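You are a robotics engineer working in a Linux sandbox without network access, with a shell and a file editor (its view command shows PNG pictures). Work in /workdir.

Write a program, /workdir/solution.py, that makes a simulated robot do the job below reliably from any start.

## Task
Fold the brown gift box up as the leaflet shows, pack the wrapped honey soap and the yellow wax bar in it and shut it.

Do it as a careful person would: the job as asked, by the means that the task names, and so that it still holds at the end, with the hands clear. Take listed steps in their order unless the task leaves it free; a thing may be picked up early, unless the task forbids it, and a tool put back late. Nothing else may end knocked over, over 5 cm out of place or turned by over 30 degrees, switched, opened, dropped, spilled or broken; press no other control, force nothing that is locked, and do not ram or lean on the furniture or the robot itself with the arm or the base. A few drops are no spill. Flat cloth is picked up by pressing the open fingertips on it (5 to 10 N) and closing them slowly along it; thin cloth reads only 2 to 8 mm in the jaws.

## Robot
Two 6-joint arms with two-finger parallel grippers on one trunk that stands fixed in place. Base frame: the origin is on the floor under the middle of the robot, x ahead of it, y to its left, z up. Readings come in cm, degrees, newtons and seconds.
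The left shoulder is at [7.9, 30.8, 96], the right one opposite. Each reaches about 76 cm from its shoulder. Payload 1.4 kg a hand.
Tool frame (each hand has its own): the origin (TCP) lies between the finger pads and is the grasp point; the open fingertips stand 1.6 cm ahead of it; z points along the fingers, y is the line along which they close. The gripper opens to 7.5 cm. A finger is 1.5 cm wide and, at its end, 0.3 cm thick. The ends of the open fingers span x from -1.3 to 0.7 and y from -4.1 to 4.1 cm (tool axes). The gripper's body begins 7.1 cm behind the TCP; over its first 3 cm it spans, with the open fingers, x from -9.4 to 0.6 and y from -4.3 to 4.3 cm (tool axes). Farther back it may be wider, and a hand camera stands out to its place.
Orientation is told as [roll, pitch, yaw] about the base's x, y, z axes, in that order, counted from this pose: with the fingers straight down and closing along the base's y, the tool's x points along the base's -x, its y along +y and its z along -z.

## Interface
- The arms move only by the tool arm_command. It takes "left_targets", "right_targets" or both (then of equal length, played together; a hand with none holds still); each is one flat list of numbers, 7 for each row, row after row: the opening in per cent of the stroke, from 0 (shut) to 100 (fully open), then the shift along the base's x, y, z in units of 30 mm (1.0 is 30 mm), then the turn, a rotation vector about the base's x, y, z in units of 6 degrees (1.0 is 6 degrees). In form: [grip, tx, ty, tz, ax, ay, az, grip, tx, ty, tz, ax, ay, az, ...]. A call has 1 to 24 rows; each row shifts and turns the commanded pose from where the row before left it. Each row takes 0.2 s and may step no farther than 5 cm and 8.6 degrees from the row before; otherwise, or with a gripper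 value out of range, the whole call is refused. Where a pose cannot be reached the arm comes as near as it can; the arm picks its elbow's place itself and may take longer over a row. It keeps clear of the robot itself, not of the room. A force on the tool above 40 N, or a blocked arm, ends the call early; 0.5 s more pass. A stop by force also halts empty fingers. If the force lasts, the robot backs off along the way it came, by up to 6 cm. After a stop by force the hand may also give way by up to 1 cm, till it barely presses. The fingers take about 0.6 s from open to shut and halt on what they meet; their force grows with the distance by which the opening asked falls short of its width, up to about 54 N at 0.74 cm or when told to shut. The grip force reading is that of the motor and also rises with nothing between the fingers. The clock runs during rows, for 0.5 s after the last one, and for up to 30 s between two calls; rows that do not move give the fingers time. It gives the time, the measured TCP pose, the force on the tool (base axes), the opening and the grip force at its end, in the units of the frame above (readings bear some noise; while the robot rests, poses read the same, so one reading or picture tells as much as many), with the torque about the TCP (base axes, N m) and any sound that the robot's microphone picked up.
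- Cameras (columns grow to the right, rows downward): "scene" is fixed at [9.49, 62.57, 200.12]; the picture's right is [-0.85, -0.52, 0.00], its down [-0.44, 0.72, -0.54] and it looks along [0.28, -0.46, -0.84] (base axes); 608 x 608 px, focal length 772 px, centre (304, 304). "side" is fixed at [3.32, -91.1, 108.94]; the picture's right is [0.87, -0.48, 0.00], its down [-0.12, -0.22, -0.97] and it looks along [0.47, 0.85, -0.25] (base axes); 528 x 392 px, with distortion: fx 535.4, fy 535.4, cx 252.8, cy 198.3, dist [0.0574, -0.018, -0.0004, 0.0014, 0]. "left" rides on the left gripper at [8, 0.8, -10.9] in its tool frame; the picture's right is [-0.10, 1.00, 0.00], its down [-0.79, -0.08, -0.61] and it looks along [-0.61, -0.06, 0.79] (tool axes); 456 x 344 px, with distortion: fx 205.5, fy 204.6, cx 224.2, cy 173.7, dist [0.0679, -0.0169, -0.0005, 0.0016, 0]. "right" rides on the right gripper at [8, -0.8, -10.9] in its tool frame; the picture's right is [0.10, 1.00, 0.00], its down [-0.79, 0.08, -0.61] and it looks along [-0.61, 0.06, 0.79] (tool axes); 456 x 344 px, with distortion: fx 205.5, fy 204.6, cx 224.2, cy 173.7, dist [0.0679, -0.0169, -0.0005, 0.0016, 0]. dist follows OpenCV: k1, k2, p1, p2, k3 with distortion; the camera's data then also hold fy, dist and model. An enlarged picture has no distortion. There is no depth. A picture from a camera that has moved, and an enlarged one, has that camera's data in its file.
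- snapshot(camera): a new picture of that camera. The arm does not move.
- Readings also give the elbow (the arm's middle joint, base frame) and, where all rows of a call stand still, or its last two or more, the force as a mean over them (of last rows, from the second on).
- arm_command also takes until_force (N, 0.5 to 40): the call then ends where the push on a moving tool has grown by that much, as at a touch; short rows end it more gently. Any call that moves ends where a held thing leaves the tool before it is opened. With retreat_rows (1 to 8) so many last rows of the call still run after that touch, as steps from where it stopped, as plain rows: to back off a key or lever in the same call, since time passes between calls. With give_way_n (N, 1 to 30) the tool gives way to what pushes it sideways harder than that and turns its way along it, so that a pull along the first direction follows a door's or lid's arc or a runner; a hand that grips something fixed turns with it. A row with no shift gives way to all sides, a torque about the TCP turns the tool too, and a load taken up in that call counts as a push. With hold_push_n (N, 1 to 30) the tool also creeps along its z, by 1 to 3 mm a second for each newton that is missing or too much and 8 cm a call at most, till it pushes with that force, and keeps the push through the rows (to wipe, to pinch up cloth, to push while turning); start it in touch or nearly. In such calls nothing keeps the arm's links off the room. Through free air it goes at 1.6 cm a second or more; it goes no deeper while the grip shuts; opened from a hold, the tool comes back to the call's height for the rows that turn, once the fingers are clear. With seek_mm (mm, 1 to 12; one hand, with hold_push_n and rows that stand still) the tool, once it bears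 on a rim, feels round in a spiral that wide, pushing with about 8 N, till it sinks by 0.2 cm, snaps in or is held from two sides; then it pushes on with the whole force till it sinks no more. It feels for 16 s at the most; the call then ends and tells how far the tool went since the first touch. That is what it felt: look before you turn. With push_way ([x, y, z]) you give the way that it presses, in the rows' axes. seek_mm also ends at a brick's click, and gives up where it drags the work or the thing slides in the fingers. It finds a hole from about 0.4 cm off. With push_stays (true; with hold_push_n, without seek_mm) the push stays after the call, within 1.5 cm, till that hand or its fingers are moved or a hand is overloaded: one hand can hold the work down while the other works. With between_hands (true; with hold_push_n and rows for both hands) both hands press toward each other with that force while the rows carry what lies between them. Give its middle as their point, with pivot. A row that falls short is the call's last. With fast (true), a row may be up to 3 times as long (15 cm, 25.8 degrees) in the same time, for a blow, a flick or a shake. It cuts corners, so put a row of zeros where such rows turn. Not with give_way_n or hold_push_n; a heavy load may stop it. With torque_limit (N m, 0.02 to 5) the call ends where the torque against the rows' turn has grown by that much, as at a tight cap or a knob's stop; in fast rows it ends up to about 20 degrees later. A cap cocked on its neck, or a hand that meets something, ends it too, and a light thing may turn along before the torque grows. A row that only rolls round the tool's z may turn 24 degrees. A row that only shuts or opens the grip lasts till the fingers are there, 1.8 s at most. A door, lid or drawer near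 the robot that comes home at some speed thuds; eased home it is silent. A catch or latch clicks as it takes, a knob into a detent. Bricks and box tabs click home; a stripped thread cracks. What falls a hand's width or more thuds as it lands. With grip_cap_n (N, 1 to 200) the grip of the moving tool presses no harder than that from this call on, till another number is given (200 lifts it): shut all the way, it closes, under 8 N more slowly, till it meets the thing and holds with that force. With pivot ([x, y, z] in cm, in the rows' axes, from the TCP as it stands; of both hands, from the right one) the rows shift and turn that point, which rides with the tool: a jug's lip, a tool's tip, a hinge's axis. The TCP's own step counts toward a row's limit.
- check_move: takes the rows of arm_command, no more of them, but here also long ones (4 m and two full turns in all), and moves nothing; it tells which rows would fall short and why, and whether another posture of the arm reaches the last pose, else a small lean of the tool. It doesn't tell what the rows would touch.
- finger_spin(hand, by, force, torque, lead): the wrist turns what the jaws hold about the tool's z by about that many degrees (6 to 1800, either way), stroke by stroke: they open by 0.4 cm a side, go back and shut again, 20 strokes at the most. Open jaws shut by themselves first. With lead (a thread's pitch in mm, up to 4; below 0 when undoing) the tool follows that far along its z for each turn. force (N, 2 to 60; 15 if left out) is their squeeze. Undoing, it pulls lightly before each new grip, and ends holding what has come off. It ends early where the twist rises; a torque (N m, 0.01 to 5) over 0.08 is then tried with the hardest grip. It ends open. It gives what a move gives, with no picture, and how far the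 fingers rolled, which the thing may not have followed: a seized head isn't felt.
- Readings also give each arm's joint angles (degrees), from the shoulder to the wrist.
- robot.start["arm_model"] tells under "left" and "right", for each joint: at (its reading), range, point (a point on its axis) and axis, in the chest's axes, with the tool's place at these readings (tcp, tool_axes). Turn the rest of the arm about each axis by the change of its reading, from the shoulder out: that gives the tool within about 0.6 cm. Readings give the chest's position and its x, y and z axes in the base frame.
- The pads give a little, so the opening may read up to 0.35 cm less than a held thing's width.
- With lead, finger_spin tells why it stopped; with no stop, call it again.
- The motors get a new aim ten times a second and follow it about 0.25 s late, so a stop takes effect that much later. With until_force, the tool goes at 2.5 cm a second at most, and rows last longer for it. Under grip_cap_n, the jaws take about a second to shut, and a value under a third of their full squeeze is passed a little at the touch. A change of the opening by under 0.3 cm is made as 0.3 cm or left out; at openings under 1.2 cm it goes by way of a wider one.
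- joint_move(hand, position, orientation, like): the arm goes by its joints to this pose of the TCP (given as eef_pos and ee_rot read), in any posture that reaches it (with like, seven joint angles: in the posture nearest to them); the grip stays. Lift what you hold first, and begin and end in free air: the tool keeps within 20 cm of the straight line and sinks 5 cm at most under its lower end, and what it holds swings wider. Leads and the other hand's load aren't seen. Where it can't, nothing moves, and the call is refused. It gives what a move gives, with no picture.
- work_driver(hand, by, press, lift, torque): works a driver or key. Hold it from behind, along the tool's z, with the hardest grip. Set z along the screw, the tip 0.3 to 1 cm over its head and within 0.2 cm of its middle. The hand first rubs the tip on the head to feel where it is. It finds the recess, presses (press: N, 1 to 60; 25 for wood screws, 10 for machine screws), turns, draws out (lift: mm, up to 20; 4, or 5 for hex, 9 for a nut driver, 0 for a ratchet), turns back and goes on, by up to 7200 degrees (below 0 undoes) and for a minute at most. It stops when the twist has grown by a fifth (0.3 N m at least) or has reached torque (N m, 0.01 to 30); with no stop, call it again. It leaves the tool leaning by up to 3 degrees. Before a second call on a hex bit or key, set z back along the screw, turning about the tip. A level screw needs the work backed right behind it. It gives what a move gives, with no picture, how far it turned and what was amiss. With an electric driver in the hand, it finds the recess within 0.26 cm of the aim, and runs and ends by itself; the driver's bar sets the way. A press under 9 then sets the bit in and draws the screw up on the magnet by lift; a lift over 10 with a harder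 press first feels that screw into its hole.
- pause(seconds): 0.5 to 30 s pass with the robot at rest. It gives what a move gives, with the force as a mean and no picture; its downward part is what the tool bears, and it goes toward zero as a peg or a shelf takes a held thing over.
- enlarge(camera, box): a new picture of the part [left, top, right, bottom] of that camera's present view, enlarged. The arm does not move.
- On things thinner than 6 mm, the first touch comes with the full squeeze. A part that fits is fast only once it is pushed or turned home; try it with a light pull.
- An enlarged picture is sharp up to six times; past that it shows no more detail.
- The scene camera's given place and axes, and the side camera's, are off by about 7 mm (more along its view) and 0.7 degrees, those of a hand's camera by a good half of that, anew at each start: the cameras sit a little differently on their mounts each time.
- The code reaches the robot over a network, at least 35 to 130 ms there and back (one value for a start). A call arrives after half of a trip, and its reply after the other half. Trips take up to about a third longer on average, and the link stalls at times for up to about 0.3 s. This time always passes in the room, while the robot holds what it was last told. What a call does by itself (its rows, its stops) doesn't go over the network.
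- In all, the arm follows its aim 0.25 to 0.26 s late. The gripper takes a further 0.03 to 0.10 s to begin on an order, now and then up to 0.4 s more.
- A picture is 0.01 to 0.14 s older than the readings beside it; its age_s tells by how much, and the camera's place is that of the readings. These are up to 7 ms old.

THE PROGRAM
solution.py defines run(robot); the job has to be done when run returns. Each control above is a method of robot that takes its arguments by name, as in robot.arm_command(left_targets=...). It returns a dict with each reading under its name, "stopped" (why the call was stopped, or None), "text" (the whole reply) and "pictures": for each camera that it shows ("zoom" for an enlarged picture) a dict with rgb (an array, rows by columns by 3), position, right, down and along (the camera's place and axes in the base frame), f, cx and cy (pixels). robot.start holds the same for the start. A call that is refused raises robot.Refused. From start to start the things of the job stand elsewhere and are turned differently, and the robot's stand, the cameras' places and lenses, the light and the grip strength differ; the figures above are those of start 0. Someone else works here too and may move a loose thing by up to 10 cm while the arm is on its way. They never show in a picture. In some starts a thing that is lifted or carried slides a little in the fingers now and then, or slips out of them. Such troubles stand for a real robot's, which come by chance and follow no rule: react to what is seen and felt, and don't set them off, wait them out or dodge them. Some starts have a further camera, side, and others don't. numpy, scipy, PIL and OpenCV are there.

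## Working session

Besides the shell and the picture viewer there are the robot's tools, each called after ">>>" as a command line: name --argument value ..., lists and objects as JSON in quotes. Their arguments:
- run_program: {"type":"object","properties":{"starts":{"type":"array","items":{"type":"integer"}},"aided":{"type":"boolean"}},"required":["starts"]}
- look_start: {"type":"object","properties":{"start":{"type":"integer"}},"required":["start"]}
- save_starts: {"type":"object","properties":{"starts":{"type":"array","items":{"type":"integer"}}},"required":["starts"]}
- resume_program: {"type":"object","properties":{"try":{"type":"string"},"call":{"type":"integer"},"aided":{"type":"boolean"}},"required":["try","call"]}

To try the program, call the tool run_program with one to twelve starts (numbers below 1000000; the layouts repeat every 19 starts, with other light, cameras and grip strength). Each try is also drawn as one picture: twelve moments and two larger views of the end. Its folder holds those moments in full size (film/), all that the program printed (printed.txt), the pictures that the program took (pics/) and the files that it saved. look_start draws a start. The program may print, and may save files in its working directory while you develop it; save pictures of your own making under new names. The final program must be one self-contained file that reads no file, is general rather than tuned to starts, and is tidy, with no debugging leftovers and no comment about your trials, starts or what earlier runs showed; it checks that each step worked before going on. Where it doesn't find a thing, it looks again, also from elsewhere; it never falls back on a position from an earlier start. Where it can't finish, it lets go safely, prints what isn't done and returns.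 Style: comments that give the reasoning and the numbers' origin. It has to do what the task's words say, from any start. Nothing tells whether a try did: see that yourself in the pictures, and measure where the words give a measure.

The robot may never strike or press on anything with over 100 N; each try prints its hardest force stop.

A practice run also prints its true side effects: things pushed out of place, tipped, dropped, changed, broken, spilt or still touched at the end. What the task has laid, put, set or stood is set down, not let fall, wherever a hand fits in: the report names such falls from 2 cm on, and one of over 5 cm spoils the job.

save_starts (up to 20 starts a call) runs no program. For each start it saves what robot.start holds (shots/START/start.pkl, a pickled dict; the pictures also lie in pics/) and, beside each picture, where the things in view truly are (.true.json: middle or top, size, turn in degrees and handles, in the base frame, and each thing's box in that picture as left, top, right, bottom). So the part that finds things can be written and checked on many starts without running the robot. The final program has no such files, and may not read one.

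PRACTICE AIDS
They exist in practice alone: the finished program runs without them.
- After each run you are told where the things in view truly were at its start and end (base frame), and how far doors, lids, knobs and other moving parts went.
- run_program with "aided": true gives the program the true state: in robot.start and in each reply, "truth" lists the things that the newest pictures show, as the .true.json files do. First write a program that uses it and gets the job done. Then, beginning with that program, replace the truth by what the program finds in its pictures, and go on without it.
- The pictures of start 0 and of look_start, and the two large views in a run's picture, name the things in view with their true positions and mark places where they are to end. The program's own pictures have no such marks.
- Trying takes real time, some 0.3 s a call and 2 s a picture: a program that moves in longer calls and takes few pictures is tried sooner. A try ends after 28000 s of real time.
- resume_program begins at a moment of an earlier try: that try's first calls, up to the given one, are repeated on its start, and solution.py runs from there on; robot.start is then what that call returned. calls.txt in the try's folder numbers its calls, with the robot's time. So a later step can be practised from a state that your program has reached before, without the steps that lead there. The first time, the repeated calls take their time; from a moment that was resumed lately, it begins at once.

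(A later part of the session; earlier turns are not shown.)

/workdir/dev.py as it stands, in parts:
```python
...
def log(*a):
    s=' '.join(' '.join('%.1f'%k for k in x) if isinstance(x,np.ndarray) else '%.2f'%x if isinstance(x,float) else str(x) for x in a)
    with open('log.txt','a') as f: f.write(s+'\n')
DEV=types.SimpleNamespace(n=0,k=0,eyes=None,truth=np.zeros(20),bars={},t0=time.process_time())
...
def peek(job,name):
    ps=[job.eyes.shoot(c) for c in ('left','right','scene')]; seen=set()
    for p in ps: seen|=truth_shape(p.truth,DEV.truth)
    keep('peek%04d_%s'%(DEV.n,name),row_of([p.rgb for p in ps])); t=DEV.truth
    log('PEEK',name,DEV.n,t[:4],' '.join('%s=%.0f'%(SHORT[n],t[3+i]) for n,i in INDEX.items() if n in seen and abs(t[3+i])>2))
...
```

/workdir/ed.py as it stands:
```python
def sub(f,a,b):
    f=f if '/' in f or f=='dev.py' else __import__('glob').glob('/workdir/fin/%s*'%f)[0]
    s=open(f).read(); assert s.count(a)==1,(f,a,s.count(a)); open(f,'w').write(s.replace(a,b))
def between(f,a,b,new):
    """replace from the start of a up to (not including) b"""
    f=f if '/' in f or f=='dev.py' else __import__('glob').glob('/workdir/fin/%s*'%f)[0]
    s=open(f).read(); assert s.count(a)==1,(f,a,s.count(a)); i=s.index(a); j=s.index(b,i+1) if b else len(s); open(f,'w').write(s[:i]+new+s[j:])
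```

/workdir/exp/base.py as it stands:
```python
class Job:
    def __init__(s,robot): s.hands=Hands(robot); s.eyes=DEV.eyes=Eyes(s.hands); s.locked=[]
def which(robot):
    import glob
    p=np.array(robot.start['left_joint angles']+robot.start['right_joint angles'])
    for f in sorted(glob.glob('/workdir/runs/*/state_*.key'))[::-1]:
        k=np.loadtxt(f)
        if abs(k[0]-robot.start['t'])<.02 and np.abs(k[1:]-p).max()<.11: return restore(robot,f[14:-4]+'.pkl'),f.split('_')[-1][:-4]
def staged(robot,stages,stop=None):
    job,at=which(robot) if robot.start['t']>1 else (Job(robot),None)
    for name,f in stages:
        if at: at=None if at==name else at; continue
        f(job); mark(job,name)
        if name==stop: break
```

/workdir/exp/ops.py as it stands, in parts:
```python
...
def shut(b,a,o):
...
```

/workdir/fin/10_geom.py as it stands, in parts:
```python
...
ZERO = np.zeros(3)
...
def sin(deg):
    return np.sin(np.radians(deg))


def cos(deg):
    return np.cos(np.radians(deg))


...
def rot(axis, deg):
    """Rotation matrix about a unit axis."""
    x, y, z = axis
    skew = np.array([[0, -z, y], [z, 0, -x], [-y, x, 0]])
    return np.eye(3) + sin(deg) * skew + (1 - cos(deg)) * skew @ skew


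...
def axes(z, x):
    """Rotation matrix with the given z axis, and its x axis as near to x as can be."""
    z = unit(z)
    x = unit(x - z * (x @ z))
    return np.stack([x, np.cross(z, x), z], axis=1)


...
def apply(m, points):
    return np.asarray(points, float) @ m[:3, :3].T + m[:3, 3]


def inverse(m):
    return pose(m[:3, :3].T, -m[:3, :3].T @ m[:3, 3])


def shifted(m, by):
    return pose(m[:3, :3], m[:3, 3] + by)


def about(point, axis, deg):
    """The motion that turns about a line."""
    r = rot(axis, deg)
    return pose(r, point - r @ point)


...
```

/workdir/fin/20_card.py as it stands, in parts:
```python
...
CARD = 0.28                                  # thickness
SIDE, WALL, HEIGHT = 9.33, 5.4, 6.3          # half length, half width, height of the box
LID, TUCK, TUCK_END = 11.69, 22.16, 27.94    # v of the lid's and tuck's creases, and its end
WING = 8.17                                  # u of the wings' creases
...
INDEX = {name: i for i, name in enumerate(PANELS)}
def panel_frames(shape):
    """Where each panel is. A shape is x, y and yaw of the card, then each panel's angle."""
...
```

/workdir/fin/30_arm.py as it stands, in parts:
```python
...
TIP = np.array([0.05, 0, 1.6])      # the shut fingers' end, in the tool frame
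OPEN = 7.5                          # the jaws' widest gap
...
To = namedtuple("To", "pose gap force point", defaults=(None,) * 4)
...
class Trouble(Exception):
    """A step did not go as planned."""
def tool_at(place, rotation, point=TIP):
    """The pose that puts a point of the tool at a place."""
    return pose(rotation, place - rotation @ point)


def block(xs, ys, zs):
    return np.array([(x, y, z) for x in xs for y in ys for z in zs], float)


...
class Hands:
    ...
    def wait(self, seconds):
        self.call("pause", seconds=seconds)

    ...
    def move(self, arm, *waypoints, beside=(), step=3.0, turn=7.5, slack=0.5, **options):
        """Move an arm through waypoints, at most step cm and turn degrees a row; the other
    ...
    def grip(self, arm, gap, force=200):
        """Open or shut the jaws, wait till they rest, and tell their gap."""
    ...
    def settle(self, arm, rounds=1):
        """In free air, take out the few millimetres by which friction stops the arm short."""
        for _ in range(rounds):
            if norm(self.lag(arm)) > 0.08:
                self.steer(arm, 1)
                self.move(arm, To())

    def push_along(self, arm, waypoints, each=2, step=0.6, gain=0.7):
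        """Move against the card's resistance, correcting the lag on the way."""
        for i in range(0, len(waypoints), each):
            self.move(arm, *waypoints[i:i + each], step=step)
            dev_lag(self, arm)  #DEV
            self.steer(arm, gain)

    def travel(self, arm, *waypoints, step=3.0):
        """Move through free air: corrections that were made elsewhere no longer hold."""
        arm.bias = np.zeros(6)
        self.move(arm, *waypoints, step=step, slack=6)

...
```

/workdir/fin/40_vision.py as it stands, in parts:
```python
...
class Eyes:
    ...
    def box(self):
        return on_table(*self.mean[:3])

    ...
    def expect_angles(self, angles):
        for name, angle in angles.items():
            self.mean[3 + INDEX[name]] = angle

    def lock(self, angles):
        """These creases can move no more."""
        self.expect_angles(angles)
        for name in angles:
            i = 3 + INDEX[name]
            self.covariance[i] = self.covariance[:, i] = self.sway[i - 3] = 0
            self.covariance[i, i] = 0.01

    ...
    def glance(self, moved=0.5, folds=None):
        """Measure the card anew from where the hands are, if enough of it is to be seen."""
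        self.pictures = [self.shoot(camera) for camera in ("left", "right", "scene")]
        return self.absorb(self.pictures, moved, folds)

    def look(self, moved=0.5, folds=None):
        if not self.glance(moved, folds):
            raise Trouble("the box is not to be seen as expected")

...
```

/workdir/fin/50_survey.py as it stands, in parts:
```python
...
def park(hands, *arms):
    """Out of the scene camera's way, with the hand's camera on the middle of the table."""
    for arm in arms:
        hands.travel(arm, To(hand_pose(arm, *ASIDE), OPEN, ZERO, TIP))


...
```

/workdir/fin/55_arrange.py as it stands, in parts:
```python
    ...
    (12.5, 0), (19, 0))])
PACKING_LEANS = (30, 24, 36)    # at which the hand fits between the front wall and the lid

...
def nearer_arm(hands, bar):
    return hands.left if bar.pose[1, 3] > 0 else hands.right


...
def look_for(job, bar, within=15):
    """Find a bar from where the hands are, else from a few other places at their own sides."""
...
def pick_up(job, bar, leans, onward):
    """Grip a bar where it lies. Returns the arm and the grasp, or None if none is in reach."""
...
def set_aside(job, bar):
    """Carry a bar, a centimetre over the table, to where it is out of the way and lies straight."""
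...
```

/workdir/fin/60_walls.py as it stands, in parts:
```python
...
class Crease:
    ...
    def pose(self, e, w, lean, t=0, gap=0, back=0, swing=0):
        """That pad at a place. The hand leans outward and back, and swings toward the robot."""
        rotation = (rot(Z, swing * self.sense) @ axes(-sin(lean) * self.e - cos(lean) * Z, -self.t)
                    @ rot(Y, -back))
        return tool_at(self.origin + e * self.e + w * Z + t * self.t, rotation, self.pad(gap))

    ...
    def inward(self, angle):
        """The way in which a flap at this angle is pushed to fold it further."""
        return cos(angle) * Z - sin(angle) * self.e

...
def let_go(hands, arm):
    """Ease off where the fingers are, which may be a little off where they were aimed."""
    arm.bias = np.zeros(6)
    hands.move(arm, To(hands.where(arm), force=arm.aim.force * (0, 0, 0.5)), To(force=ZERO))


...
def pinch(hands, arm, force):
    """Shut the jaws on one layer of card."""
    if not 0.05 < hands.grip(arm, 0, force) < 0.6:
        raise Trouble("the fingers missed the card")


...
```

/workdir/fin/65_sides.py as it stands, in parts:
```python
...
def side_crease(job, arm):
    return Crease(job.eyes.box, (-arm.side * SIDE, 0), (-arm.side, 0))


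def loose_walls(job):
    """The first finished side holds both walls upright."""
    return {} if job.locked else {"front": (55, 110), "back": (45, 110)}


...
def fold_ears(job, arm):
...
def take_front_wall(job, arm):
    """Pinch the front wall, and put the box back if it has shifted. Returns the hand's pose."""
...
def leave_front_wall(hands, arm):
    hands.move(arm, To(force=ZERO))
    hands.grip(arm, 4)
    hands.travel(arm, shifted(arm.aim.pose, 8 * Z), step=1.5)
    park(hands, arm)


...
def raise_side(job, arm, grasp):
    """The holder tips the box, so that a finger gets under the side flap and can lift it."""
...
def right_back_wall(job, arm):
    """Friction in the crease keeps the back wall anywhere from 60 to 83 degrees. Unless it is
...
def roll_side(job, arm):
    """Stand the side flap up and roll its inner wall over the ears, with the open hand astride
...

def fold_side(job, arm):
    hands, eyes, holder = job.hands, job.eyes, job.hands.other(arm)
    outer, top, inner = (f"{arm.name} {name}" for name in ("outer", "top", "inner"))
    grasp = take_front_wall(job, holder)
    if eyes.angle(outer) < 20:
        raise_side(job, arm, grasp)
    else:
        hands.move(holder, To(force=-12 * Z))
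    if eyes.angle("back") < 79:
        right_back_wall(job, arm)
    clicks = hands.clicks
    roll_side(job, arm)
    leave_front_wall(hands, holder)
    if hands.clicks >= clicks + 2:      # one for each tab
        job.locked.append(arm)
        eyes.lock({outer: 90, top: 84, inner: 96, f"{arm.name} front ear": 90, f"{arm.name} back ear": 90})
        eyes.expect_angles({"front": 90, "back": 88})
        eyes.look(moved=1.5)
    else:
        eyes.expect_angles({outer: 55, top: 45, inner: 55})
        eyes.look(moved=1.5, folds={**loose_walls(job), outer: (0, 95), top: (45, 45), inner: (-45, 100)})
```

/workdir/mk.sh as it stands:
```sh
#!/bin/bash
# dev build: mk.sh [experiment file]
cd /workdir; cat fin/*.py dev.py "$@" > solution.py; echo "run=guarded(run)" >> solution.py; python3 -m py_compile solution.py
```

```bash
cd /workdir; python3 - <<'EOF'
from ed import *
between('65','def fold_side(',None,'''def press_side(job, arm):
    """Press on top of a rolled wall whose tabs have entered their slots but not clicked."""
    hands, crease = job.hands, side_crease(job, arm)
    rotation = axes(-sin(8) * crease.e - cos(8) * Z, crease.e)     # the fingertip lies across it

    def at(w):
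        return tool_at(crease.origin - 0.35 * crease.e - crease.t + (HEIGHT + 0.45 + w) * Z, rotation)

    hands.travel(arm, To(at(5), 0, ZERO, TIP), at(1))
    hands.settle(arm)
    hands.move(arm, at(0), To(force=-5 * Z), step=0.4)
    hands.move(arm, To(force=-22 * Z), To())
    let_go(hands, arm)
    hands.travel(arm, at(6))
    park(hands, arm)


def side_folds(job, arm):
    """The top is too narrow to be measured; the inner wall's angle takes up its error."""
    return {**loose_walls(job), arm.name + " outer": (0, 95), arm.name + " top": (0, 0),
            arm.name + " inner": (0, 180)}


def fold_side(job, arm):
    hands, eyes, holder = job.hands, job.eyes, job.hands.other(arm)
    outer, top, inner = (f"{arm.name} {name}" for name in ("outer", "top", "inner"))
    clicks = hands.clicks + 2       # one for each tab
    if eyes.angle(outer) < 83:
        grasp = take_front_wall(job, holder)
        if eyes.angle(outer) < 20:
            raise_side(job, arm, grasp)
        else:
            hands.move(holder, To(force=-12 * Z))
        if eyes.angle("back") < 79:
            right_back_wall(job, arm)
        roll_side(job, arm)
        leave_front_wall(hands, holder)
        eyes.expect_angles({outer: 90, top: 80, inner: 100})
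        eyes.look(moved=1.5, folds=side_folds(job, arm) if hands.clicks < clicks else loose_walls(job))
    if hands.clicks < clicks and eyes.angle(outer) > 83:
        press_side(job, arm)
    if hands.clicks >= clicks:
        job.locked.append(arm)
        eyes.lock({outer: 90, top: 84, inner: 96, f"{arm.name} front ear": 90, f"{arm.name} back ear": 90})
        eyes.look(folds={"front": (85, 91), "back": (80, 91)})


''')
sub('55',"PACKING_LEANS = (30, 24, 36)","PACKING_LEANS = (33, 30, 36, 26)")
EOF
cat > fin/70_pack.py <<'EOF'
# ======================================================================================
# Packing. The bars lie side by side, front to back, clear of the wings and the tuck.
# ======================================================================================

def corners_in_box(job, bar):
    return apply(inverse(job.eyes.box) @ bar.pose, block((-1, 1), (-1, 1), (0,)) * bar.size / 2)


def packed(job, bar):
    """The wings come down as far in as u = 7.1, the tuck as far as v = -4.7."""
    u, v, _ = corners_in_box(job, bar).T
    return np.abs(u).max() < 6.9 and v.min() > -4.6 and v.max() < WALL + 0.3


def slot_for(job, bar):
    """The u at which to lay a bar: on the side where it comes from, unless that is taken.
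    It leaves 2 cm between the bars, for a finger."""
    side = -nearer_arm(job.hands, bar).side
    for other in job.bars:
        if other is not bar and packed(job, other):
            side = -np.sign(corners_in_box(job, other)[:, 0].mean())
    return side * (5.35 - bar.size[1] / 2)


def grasp_now(job, arm, bar):
    """Measure how the bar lies in the fingers; it may have slid along them or swung."""
    hands, eyes = job.hands, job.eyes
    if hands.gap(arm) < bar.size[1] - 0.6:
        raise Trouble(f"the {bar.name} slipped out")
    return None


def pack(job, bar):
    hands, eyes = job.hands, job.eyes
    u, side = slot_for(job, bar), nearer_arm(hands, bar).side

    def onward(grasp):
        """Low over the table till near the box, over its side wall, and down its middle."""
        def at(u, v, w):
            return eyes.box @ pose(rot(Z, 90 if grasp[1, 1] > 0 else -90), (u, v, w + bar.size[2] / 2))
        return [shifted(bar.pose, Z), at(-side * 21, -1.5, 1), at(-side * 19, -1.5, 7.7), at(u, -1.5, 7.7),
                at(u, 0, 7.4), at(u, 0, 1), at(u, 0.35, 0.7), at(u, 0.35, CARD)]

    held = pick_up(job, bar, PACKING_LEANS, onward)
    if not held:
        return set_aside(job, bar)
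    arm, grasp = held
    way = onward(grasp)
    hands.move(arm, *[m @ grasp for m in way[:2]], step=2)
    hands.settle(arm)
    peek(job, "held")  #DEV
    grasp_now(job, arm, bar)
    hands.move(arm, *[m @ grasp for m in way[2:5]], step=2)
    hands.settle(arm)
    peek(job, "over")  #DEV
    hands.move(arm, *[m @ grasp for m in way[5:7]], step=1)
    hands.settle(arm)
    hands.move(arm, way[7] @ grasp, step=0.3)
    hands.grip(arm, bar.size[1] + 1)
    bar.pose = way[7]
    hands.travel(arm, *[m @ grasp for m in way[5:2:-1]], step=1.5)
    look_for(job, bar)
    park(hands, arm)
    eyes.look()


EOF
cat > fin/75_lid.py <<'EOF'
# ======================================================================================
# The lid. Its wings must stand a little past square to find their way into the box.
# ======================================================================================

LID_LENGTH = TUCK - LID


def lid_frame(job, angle=None):
    """On the lid's crease: x along u, y up the lid, z out of its inner face."""
    shape = job.eyes.shape.copy()
    if angle is not None:
        shape[3 + INDEX["lid"]] = angle
    return panel_frames(shape)[INDEX["lid"]] @ pose(position=(0, LID, CARD / 2))


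def tuck_frame(job, lid, tuck):
    """The same on the tuck's crease, for these angles of lid and tuck."""
    return lid_frame(job, lid) @ pose(rot(X, tuck), LID_LENGTH * Y)


def from_side(out, lean, up=Z):
    """The hand leans outward from up, with its fins pointing inward."""
    return axes(-sin(lean) * out - cos(lean) * up, out)


def fold_wing(job, arm):
    """Sweep a wing round with one finger till it lies nearly flat on the lid."""
    hands, eyes, holder = job.hands, job.eyes, job.hands.other(arm)
    wing, grasp = arm.name + " wing", take_front_wall(job, holder)
    # The push on the wing is high up and would lift the front, so the holder leans on that.
    hands.move(holder, To(force=-14 * Z), about(apply(grasp, TIP), eyes.box[:3, 0], -4) @ grasp)
    eyes.glance()
    crease, lid = side_crease(job, arm), lid_frame(job)

    def at(angle, force=0):
        frame = lid @ pose(rot(Y, arm.side * angle), (-arm.side * WING, 4.7, 0))
        swing = np.interp(angle, (0, 60, 130), (0, 10, 30))
        rotation = from_side(cos(swing) * crease.e - sin(swing) * crease.t, 72)
        return To(tool_at(apply(frame, (-arm.side * 3.9, 0, -0.4)), rotation), 0, force * frame[:3, 2], TIP)

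    first = eyes.angle(wing) - 25
    start = at(first).pose
    hands.travel(arm, To(shifted(start, 8 * crease.e + 4 * Z), 0, ZERO, TIP), shifted(start, 4 * crease.e),
                 start, step=2)
    hands.settle(arm)
    hands.push_along(arm, [at(angle, 3.5 if angle < 50 else 3) for angle in (*range(5, 146, 20), 168)
                           if angle > first], each=1, step=0.8, gain=0.5)
    hands.wait(20)
    arm.bias = np.zeros(6)
    hands.move(arm, at(150, 2.5), at(130, 1.6), at(110, 0.8), at(90), at(65), step=0.8)
    hands.move(arm, shifted(arm.aim.pose, 6 * crease.e + 3 * Z))
    park(hands, arm)
    hands.move(holder, grasp)
    leave_front_wall(hands, holder)
    eyes.expect_angles({wing: 100})
    eyes.look(folds={wing: (0, 130)})


def fold_tuck(job, arm):
    """Pinch the tuck and turn it about its crease. It is folded only so far that it will still
    spring against the front wall, which is what keeps the lid shut."""
    hands, eyes, holder = job.hands, job.eyes, job.hands.other(arm)
    take_front_wall(job, holder)
    hands.move(holder, To(force=-14 * Z))
    eyes.glance()
    out, lid, tuck = side_crease(job, arm).e, eyes.angle("lid"), eyes.angle("tuck")

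    def at(lid, tuck):
        frame = tuck_frame(job, lid, tuck)
        return tool_at(apply(frame, (-arm.side * 4.8, 4.3, 0)), from_side(out, 42, frame[:3, 1]))

    def drawn_back(by, aside=0):
        return shifted(grasp, aside * out - by * grasp[:3, 2])

    grasp = at(lid, tuck)
    hands.travel(arm, To(drawn_back(7, 3), 4, ZERO, TIP), drawn_back(4), grasp, step=2)
    hands.settle(arm)
    pinch(hands, arm, 30)
    # The lid is held back a little, so that its own crease doesn't bend instead.
    hands.move(arm, *[at(*angles) for angles in np.linspace((lid, tuck), (-6, 88), 10)], step=1, turn=5)
    hands.wait(10)
    hands.move(arm, at(-4, 79), at(-2, 66), at(0, 55), step=1, turn=5)
    hands.grip(arm, 3)
    grasp = arm.aim.pose
    hands.travel(arm, drawn_back(5), drawn_back(5, 6), step=1.5)
    park(hands, arm)
    leave_front_wall(hands, holder)
    eyes.expect_angles({"tuck": 48})
    eyes.look(folds={"lid": (-20, 30), "tuck": (0, 90)})


def shut_lid(job, arm):
    """The open hand holds the lid's bend between its fingertips: the near one keeps the tuck
    turned in while the far one brings the lid down. The other hand backs the box."""
    hands, eyes, holder = job.hands, job.eyes, job.hands.other(arm)
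    out, crease = side_crease(job, arm).e, side_crease(job, holder)
    far_side = np.sign(from_side(out, 22)[:3, 1] @ crease.t) * Y

    def behind(clear):
        return crease.pose(1 - SIDE, 5.2, 55, WALL + 0.95 + clear, swing=-5)

    def turned(lean):
        return rot(eyes.box[:3, 0], lean) @ from_side(out, 22)

    def astride(lid, tuck, radius, lean, on_tuck=0, on_lid=0, wide=0, clear=0):
        """A fingertip's corner stands out by 0.25 cm toward a level face."""
        base, flap = lid_frame(job, lid), tuck_frame(job, lid, tuck)
        near = apply(flap, (0, radius, -CARD / 2 - 0.25 * abs(flap[2, 2]) - clear))
        depth = (near - base[:3, 3]) @ base[:3, 2] + CARD / 2 + 0.25 * abs(base[2, 2])
        gap = min(OPEN, depth / max(-turned(lean) @ far_side @ base[:3, 2], 0.01) + wide)
        pad = TIP - gap / 2 * far_side
        return To(tool_at(near, turned(lean), pad), gap, on_tuck * flap[:3, 2] + on_lid * base[:3, 2], pad)

    def pressing(lid, along, lean, gap, force):
        base, pad = lid_frame(job, lid), TIP + gap / 2 * far_side
        return To(tool_at(apply(base, (0, along, -0.39)), turned(lean), pad), gap, force * base[:3, 2], pad)

    way_in = [shifted(behind(2), 14 * crease.e + 8 * Z), shifted(behind(2), 8 * crease.e + 2 * Z), behind(2)]
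    hands.travel(holder, To(way_in[0], 0, ZERO, TIP), *way_in[1:], step=2)
    hands.move(holder, behind(-0.2), step=0.6)
    hands.settle(holder)
    lid, tuck = eyes.angle("lid"), eyes.angle("tuck")
    start = astride(lid, tuck, 4.8, 5, wide=9, clear=1)
    hands.travel(arm, To(shifted(start.pose, 4 * Z + 10 * out), OPEN, ZERO, start.point),
                 shifted(start.pose, 3 * Z), start, step=2)
    hands.settle(arm)
    # Pushing the tuck bends the lid's crease by about 10 degrees as well.
    hands.push_along(arm, [astride(lid + 5, 60, 4.8, 5, 1.3, wide=9), astride(lid + 8, 72, 4.8, 5, 2.5, wide=9),
                           astride(lid + 9, 85, 4.7, 5, 3.5, wide=9), astride(lid + 9, 98, 4.5, 3, 4, wide=3),
                           astride(lid + 10, 110, 4.2, 0, 4.3, wide=0.5)], each=1, gain=0.5)
    peek(job, "folded")  #DEV
    hands.move(holder, To(force=-1.5 * crease.t))
    # The tuck's edge passes the front wall's top at a lid angle of 58 degrees. At 114 degrees
    # the tuck rests on the wings, and then it clears that wall by 0.8 cm.
    for row in ((22, 114, 4.2, 2, 3.5, 1.5), (35, 115, 4.2, 8, 3.5, 2), (46, 116, 4.2, 14, 3.5, 2.5),
                (55, 116, 4.1, 18, 3.5, 3), (62, 114, 3.8, 20, 3.5, 3), (68, 110, 3.1, 20, 3.5, 3)):
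        hands.push_along(arm, [astride(*row)], each=1, gain=0.5)
        peek(job, "lid%d" % row[0])  #DEV
    # The near finger rises clear of the front wall before it opens.
    gap = arm.aim.gap
    along = apply(inverse(lid_frame(job, 68)) @ arm.aim.pose, TIP + gap / 2 * far_side)[1]
    hands.move(holder, To(force=ZERO))
    arm.bias = np.zeros(6)
    hands.move(arm, pressing(70, along, 2, gap, 5), pressing(71, along, 2, OPEN, 5), step=0.6, turn=4)
    peek(job, "opened")  #DEV
    hands.push_along(arm, [pressing(angle, along + 0.5, 2, OPEN, force)
                           for angle, force in ((78, 5), (85, 5), (91, 8))], each=1, gain=0.5)
    peek(job, "pressed")  #DEV
    hands.wait(25)
    let_go(hands, arm)
    hands.move(arm, shifted(arm.aim.pose, 7 * Z), step=0.6)
    park(hands, arm)
    hands.travel(holder, *way_in[::-1], step=2)
    park(hands, holder)
    eyes.expect_angles({"lid": 90, "tuck": 90, "left wing": 92, "right wing": 92})
    eyes.look(moved=2, folds={"lid": (0, 92), "tuck": (20, 110)})


EOF
cat > exp/f4.py <<'EOF'
def ears(job):
    for a in job.hands.arms[::-1]: fold_ears(job,a)
    job.eyes.look(folds=loose_walls(job))
def packs(job):
    for b in job.bars:
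        for i in range(2):
            if not packed(job,b): pack(job,b); log('packed',packed(job,b),corners_in_box(job,b).mean(0))
def wings(job):
    for a in job.hands.arms[::-1]: fold_wing(job,a)
def shuts(job):
    shut_lid(job,job.hands.left); job.hands.wait(20); peek(job,'end')
def run(robot):
    staged(robot,[('A',arrange),('back',fold_back_wall),('front',fold_front_wall),('B',turn_box),('ears',ears),
      ('right',lambda j:fold_side(j,j.hands.right)),('tray',lambda j:fold_side(j,j.hands.left)),('packed',packs),('wings',wings),
      ('tuck',lambda j:fold_tuck(j,j.hands.left)),('shut',shuts)])
EOF
./mk.sh exp/base.py exp/f4.py; cat > tl.sh <<'EOF'
#!/bin/bash
# tl.sh FROM [width]: logs of the last batch from a mark on
n=$(ls -d /workdir/runs/* | tail -1 | sed 's/.*runs\///; s/_.*//'); for d in /workdir/runs/${n}_*; do echo "== $d"; sed -n "${1:+/MARK $1/,\$}p" $d/log.txt | grep -v '^ *File\|\^\^\^\|^ear swing\|try: f(robot)\|staged(\|lambda j\|f(job); mark' | sed '/^fit/s/ (err[^)]*)//; /^PEEK/s/ [RL]\(frea\|baea\|ou\)=\(89\|90\|91\)//g; /^PEEK/s/ [RL]\(to=8[1-4]\|in=9[5-8]\)//g' | cut -c1-${2:-150}; done
EOF
chmod +x tl.sh
```

```text
(no output)
```

>>> resume_program --try "071_start5" --call 343 --aided true

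```text
start 5: the program ran to its end; ended at 599 s after 0 calls; force stops 0; side effects: none; picture: runs/072_start5/film.png
truly, at the start (base frame, cm): brown gift box middle [55.5, 0.4, 74.1], turned 64.0 degrees; wrapped honey soap middle [54.9, 22.2, 75.0], turned 21.0 degrees; brown gift box inside top [55.1, 0.5, 74.3], turned 64.0 degrees; yellow wax bar middle [42.7, -31.6, 74.8], turned 129.0 degrees; brown gift box left lid wing middle [35.6, -1.7, 74.1], turned to 0.0 degrees (shut 90.0, open 0.0); brown gift box left back ear middle [42.9, -6.2, 74.1], turned to 0.0 degrees (shut 90.0, open 0.0); brown gift box left inner wall middle [47.0, -17.1, 74.1], turned to 0.0 degrees (shut 90.0, open 0.0); brown gift box left wall top middle [48.5, -14.0, 74.1], turned to 0.0 degrees (shut 90.0, open 0.0); brown gift box left outer wall middle [50.0, -10.9, 74.1], turned to -0.0 degrees (shut 90.0, open 0.0); brown gift box lid middle [40.2, 7.8, 74.1], turned to -0.0 degrees (shut 90.0, open 0.0); brown gift box back wall middle [47.8, 4.1, 74.1], turned to -0.0 degrees (shut 90.0, open 0.0); brown gift box tuck flap middle [33.0, 11.3, 74.1], turned to -0.0 degrees (shut 90.0, open 0.0); brown gift box left front ear middle [58.1, -13.5, 74.1], turned to -0.0 degrees (shut 90.0, open 0.0); brown gift box right lid wing middle [44.8, 17.2, 74.1], turned to 0.0 degrees (shut 90.0, open 0.0); brown gift box front wall middle [63.1, -3.3, 74.1], turned to 0.0 degrees (shut 90.0, open 0.0); brown gift box right back ear middle [52.9, 14.3, 74.1], turned to 0.0 degrees (shut 90.0, open 0.0)
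truly, at the end (base frame, cm): brown gift box middle [37.1, 0.0, 74.1], turned -89.0 degrees; wrapped honey soap middle [39.2, 38.6, 75.0], turned 1.0 degrees; brown gift box inside top [37.5, 0.0, 74.3], turned -89.0 degrees; yellow wax bar middle [39.9, -38.7, 74.8], turned 180.0 degrees; brown gift box right inner wall middle [37.5, -19.4, 74.2], turned to -0.0 degrees (shut 90.0, open 0.0); brown gift box left inner wall middle [36.8, 19.4, 74.2], turned to -0.0 degrees (shut 90.0, open 0.0); brown gift box right wall top middle [37.4, -16.0, 74.2], turned to -0.0 degrees (shut 90.0, open 0.0); brown gift box left wall top middle [36.8, 16.0, 74.2], turned to -0.0 degrees (shut 90.0, open 0.0); brown gift box left lid wing middle [46.1, 10.7, 85.1], turned to 0.1 degrees (shut 90.0, open 0.0); brown gift box right lid wing middle [46.5, -10.4, 85.1], turned to 0.4 degrees (shut 90.0, open 0.0); brown gift box right outer wall middle [37.4, -12.5, 74.2], turned to 0.4 degrees (shut 90.0, open 0.0); brown gift box left outer wall middle [36.9, 12.5, 74.2], turned to 0.0 degrees (shut 90.0, open 0.0); brown gift box right front ear middle [33.5, -9.2, 77.7], turned to 87.8 degrees (shut 90.0, open 0.0); brown gift box left front ear middle [33.1, 9.0, 77.7], turned to 87.0 degrees (shut 90.0, open 0.0); brown gift box right back ear middle [41.4, -9.3, 77.8], turned to 81.9 degrees (shut 90.0, open 0.0); brown gift box left back ear middle [41.1, 9.3, 77.8], turned to 84.4 degrees (shut 90.0, open 0.0)
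truly, parts that move: brown gift box left lid wing turns from 90 (shut) to 0 (open) degrees: 0 at the start, 0 to 0.1 on the way, 0.1 at the end; brown gift box left back ear turns from 90 (shut) to 0 (open) degrees: 0 at the start, -9.9 to 141.4 on the way, 84.4 at the end; brown gift box left inner wall turns from 90 (shut) to 0 (open) degrees: 0 at the start, 0 to 0 on the way, -0 at the end; brown gift box left wall top turns from 90 (shut) to 0 (open) degrees: 0 at the start, 0 to 0 on the way, -0 at the end; brown gift box left outer wall turns from 90 (shut) to 0 (open) degrees: -0 at the start, -0.6 to -0 on the way, 0 at the end; brown gift box lid turns from 90 (shut) to 0 (open) degrees: -0 at the start, -1 to 12.4 on the way, -1 at the end; brown gift box back wall turns from 90 (shut) to 0 (open) degrees: -0 at the start, -0 to 139.7 on the way, 71.2 at the end; brown gift box tuck flap turns from 90 (shut) to 0 (open) degrees: -0 at the start, -0 to 43.2 on the way, 19 at the end
```

```bash
cd /workdir; cat runs/072_start5/log.txt | tail -30; ls; ls fin exp; cat exp/base.py; cat exp/f4.py; cat mk.sh tl.sh; cat dev.py
```

```text
ution.py", line 2153, in run
    try: f(robot)
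         ~^^^^^^^
  File "solution.py", line 2195, in run
    staged(robot,[('A',arrange),('back',fold_back_wall),('front',fold_front_wall),('B',turn_box),('ears',ears),
    ~~~~~~^^^^^^^^^^^^^^^^^^^^^^^^^^^^^^^^^^^^^^^^^^^^^^^^^^^^^^^^^^^^^^^^^^^^^^^^^^^^^^^^^^^^^^^^^^^^^^^^^^^^^
      ('right',lambda j:fold_side(j,j.hands.right)),('tray',lambda j:fold_side(j,j.hands.left)),('packed',packs),('wings',wings),
      ^^^^^^^^^^^^^^^^^^^^^^^^^^^^^^^^^^^^^^^^^^^^^^^^^^^^^^^^^^^^^^^^^^^^^^^^^^^^^^^^^^^^^^^^^^^^^^^^^^^^^^^^^^^^^^^^^^^^^^^^^^^
      ('tuck',lambda j:fold_tuck(j,j.hands.left)),('shut',shuts)])
      ^^^^^^^^^^^^^^^^^^^^^^^^^^^^^^^^^^^^^^^^^^^^^^^^^^^^^^^^^^^^
  File "solution.py", line 2178, in staged
    job,at=which(robot) if robot.start['t']>1 else (Job(robot),None)
    ^^^^^^
TypeError: cannot unpack non-iterable NoneType object

END calls 0 cpu 0
G.py
L.py
V.py
__pycache__
a1.py
a10.py
a11.py
a12.py
a2.py
a3.py
a4.py
a5.py
a6.py
a7.py
a8.py
a9.py
b1.py
b2.py
b3.py
b4.py
b5.py
b6.py
b7.py
dev.py
ed.py
exp
fin
gm.py
lg.sh
mk.sh
old
outl.py
pics
rect.py
runs
sheet.py
shots
solution.py
src
start0
study.pkl
tl.sh
top.py
exp:
base.py
cal.py
cal1.pkl
e1.py
e10.py
e11.py
e12.py
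e13.py
e14.py
e15.py
e16.py
e17.py
e18.py
e19.py
e2.py
e20.py
e21.py
e22.py
e23.py
e24.py
e25.py
e26.py
e27.py
e28.py
e29.py
e3.py
e30.py
e31.py
e32.py
e33.py
e34.py
e35.py
e36.py
e37.py
e4.py
e5.py
e6.py
e7.py
e8.py
e9.py
f1.py
f2.py
f3.py
f4.py
ops.py

fin:
10_geom.py
20_card.py
30_arm.py
40_vision.py
45_table.py
50_survey.py
55_arrange.py
60_walls.py
65_sides.py
70_pack.py
75_lid.py
class Job:
    def __init__(s,robot): s.hands=Hands(robot); s.eyes=DEV.eyes=Eyes(s.hands); s.locked=[]
def which(robot):
    import glob
    p=np.array(robot.start['left_joint angles']+robot.start['right_joint angles'])
    for f in sorted(glob.glob('/workdir/runs/*/state_*.key'))[::-1]:
        k=np.loadtxt(f)
        if abs(k[0]-robot.start['t'])<.02 and np.abs(k[1:]-p).max()<.11: return restore(robot,f[14:-4]+'.pkl'),f.split('_')[-1][:-4]
def staged(robot,stages,stop=None):
    job,at=which(robot) if robot.start['t']>1 else (Job(robot),None)
    for name,f in stages:
        if at: at=None if at==name else at; continue
        f(job); mark(job,name)
        if name==stop: break
def ears(job):
    for a in job.hands.arms[::-1]: fold_ears(job,a)
    job.eyes.look(folds=loose_walls(job))
def packs(job):
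    for b in job.bars:
        for i in range(2):
            if not packed(job,b): pack(job,b); log('packed',packed(job,b),corners_in_box(job,b).mean(0))
def wings(job):
    for a in job.hands.arms[::-1]: fold_wing(job,a)
def shuts(job):
    shut_lid(job,job.hands.left); job.hands.wait(20); peek(job,'end')
def run(robot):
    staged(robot,[('A',arrange),('back',fold_back_wall),('front',fold_front_wall),('B',turn_box),('ears',ears),
      ('right',lambda j:fold_side(j,j.hands.right)),('tray',lambda j:fold_side(j,j.hands.left)),('packed',packs),('wings',wings),
      ('tuck',lambda j:fold_tuck(j,j.hands.left)),('shut',shuts)])
#!/bin/bash
# dev build: mk.sh [experiment file]
cd /workdir; cat fin/*.py dev.py "$@" > solution.py; echo "run=guarded(run)" >> solution.py; python3 -m py_compile solution.py
#!/bin/bash
# tl.sh FROM [width]: logs of the last batch from a mark on
n=$(ls -d /workdir/runs/* | tail -1 | sed 's/.*runs\///; s/_.*//'); for d in /workdir/runs/${n}_*; do echo "== $d"; sed -n "${1:+/MARK $1/,\$}p" $d/log.txt | grep -v '^ *File\|\^\^\^\|^ear swing\|try: f(robot)\|staged(\|lambda j\|f(job); mark' | sed '/^fit/s/ (err[^)]*)//; /^PEEK/s/ [RL]\(frea\|baea\|ou\)=\(89\|90\|91\)//g; /^PEEK/s/ [RL]\(to=8[1-4]\|in=9[5-8]\)//g' | cut -c1-${2:-150}; done
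import pickle, time, traceback, types, sys
def log(*a):
    s=' '.join(' '.join('%.1f'%k for k in x) if isinstance(x,np.ndarray) else '%.2f'%x if isinstance(x,float) else str(x) for x in a)
    with open('log.txt','a') as f: f.write(s+'\n')
DEV=types.SimpleNamespace(n=0,k=0,eyes=None,truth=np.zeros(20),bars={},t0=time.process_time())
TN={'front wall':'front','back wall':'back','lid':'lid','tuck flap':'tuck'}
for s_ in ('left ','right '): TN.update({s_+a:s_+b for a,b in (('front ear','front ear'),('back ear','back ear'),('outer wall','outer'),('wall top','top'),('inner wall','inner'),('lid wing','wing'))})
SHORT={n:(n if ' ' not in n else n[0].upper()+''.join(w[:2] for w in n.split()[1:])) for n in PANELS}
def truth_shape(tr,shape):
    seen=set()
    for t in tr or []:
        if t['name']=='brown gift box': shape[:3]=*t['centre'][:2],t['yaw']; shape[3]=t['tilt']; seen.add('box')
        elif t['name'][15:] in TN and 'now' in t: shape[3+INDEX[TN[t['name'][15:]]]]=t['now']; seen.add(TN[t['name'][15:]])
        elif t['name'][0] in 'wy': DEV.bars[t['name']]=np.array([*t['centre'],t['yaw'],t['tilt']])
    return seen
def dev_call(h,control,r):
    DEV.n+=1
    if control in('arm_command','pause'):
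        extra=[l for l in r['text'].split('\n') if not l.startswith(('t:','left_','right_','chest','left joints','right joints','stops so far','truth'))]
        if extra: log('  >>',DEV.n,' | '.join(extra)[:200])
def dev_lag(h,a):
    B=DEV.eyes.box; l=B[:3,:3].T@h.lag(a)
    if norm(l)>.7: log('  lag',DEV.n,a.name[0],apply(inverse(B),apply(a.aim.pose,a.aim.point)),'|',l)
def draw(p,shape,label=''):
    im=p.rgb.copy(); im[p.clear==0]=im[p.clear==0]//4*3+np.array([0,0,40],np.uint8); o=p.outline(panel_frames(shape)); m=np.abs(p.crossings(o,.35))<.35
    for q,f,k in zip(p.pixels(o.point),o.free,m): cv2.circle(im,(int(round(q[0])),int(round(q[1]))),1,(0,255,0) if k and f else (0,255,255) if k else (255,0,0) if f else (255,0,255),-1)
    cv2.putText(im,label,(3,16),0,.55,(255,255,0),2); return im
def keep(name,im): cv2.imwrite('%s.jpg'%name,im[...,::-1],[cv2.IMWRITE_JPEG_QUALITY,85])
def row_of(ims): return np.hstack([cv2.resize(i,(int(i.shape[1]*347/i.shape[0]),347),interpolation=cv2.INTER_AREA) for i in ims])
def dev_fit(eyes,pictures,mean,cov,found,folds):
    DEV.eyes=eyes; DEV.k+=1; seen=set()
    for p in pictures: seen|=truth_shape(p.truth,DEV.truth)
    t=DEV.truth; s='fit%d c%d %s q%.2f/%d box %.1f %.1f %.0f'%(DEV.k,DEV.n,''.join(p.camera[0] for p in pictures),found.mean() if len(found) else 0,len(found),mean[0],mean[1],wrap(mean[2]))
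    if 'box' in seen: s+=' (err %.1f %.1f %.0f%s)'%(mean[0]-t[0],mean[1]-t[1],wrap(mean[2]-t[2]),' tilt %d'%t[3] if t[3] else '')
    for n,i in INDEX.items():
        if n in folds or abs(mean[3+i]-eyes.mean[3+i])>5 or (n in seen and abs(mean[3+i]-t[3+i])>5): s+=' %s=%.0f'%(SHORT[n],mean[3+i])+('[%.0f]'%t[3+i] if n in seen else '')
    if len(pictures)==1 and not folds and 'box' in seen and len(found) and found.mean()>.8 and norm(mean[:2]-eyes.mean[:2])<.5 and np.max(eyes.sway)==0: return
    log(s); keep('fit%03d'%DEV.k,row_of([draw(p,mean[:20],'%d %s'%(DEV.k,p.camera)) for p in pictures]))
def peek(job,name):
    ps=[job.eyes.shoot(c) for c in ('left','right','scene')]; seen=set()
    for p in ps: seen|=truth_shape(p.truth,DEV.truth)
    keep('peek%04d_%s'%(DEV.n,name),row_of([p.rgb for p in ps])); t=DEV.truth
    log('PEEK',name,DEV.n,t[:4],' '.join('%s=%.0f'%(SHORT[n],t[3+i]) for n,i in INDEX.items() if n in seen and abs(t[3+i])>2))
NOPIC=None
class _P(pickle.Pickler):
    def persistent_id(s,o):
        if isinstance(o,Picture): return 'class NOPIC'
        if type(o).__name__=='Robot' or getattr(o,'is_robot',0) is True: return 'robot'
        if isinstance(o,(type,types.FunctionType)) and globals().get(o.__name__) is o: return 'class '+o.__name__
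def mark(job,name):
    with open('state_%s.pkl'%name,'wb') as f: _P(f).dump((job,DEV.n,DEV.k,DEV.truth))
    r=job.hands.reading; np.savetxt('state_%s.key'%name,[r['t'],*r['left_joint angles'],*r['right_joint angles']])
    log('MARK',name,'call',DEV.n,'t',job.hands.reading['t'],'cpu %.0f'%(time.process_time()-DEV.t0))
def restore(robot,path):
    class U(pickle.Unpickler):
        def persistent_load(s,i): return robot if i=='robot' else globals()[i[6:]]
    job,DEV.n,DEV.k,DEV.truth=U(open('/workdir/runs/'+path,'rb')).load(); DEV.eyes=job.eyes; return job
def guarded(f):
    def run(robot):
        try: f(robot)
        except Exception: log(traceback.format_exc()[-900:])
        log('END calls',DEV.n,'cpu %.0f'%(time.process_time()-DEV.t0))
    return run
def dev_bar(bar,pictures,M,q):
    for p in pictures: truth_shape(p.truth,DEV.truth)
    t=DEV.bars.get('wrapped honey soap' if bar.name=='soap' else 'yellow wax bar'); DEV.k+=1
    s='bar%d c%d %s %s q%.2f at %.1f %.1f %.1f %.0f'%(DEV.k,DEV.n,bar.name[:4],''.join(p.camera[0] for p in pictures),q,M[0,3],M[1,3],M[2,3]-TABLE,yaw_of(M))
    if t is not None: s+=' (err %.1f %.1f %.1f %.0f%s)'%(*(M[:3,3]-t[:3]),wrap(yaw_of(M)-t[3],180),' tilt %d'%t[4] if t[4] else '')
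    log(s); ims=[]
    for p in pictures:
        Q=p.pixels(apply(M,Bar.EDGES*bar.size/2)); c=Q.mean(0); r=max(np.abs(Q-c).max()*1.6,10); k=100/r
        im=cv2.warpAffine(p.rgb,np.array([[k,0,100-k*c[0]],[0,k,100-k*c[1]]]),(200,200))
        for x in (Q-c)*k+100: cv2.circle(im,(int(x[0]),int(x[1])),1,(0,0,255),-1)
        ims.append(im)
    keep('bar%03d'%DEV.k,np.hstack(ims))
```

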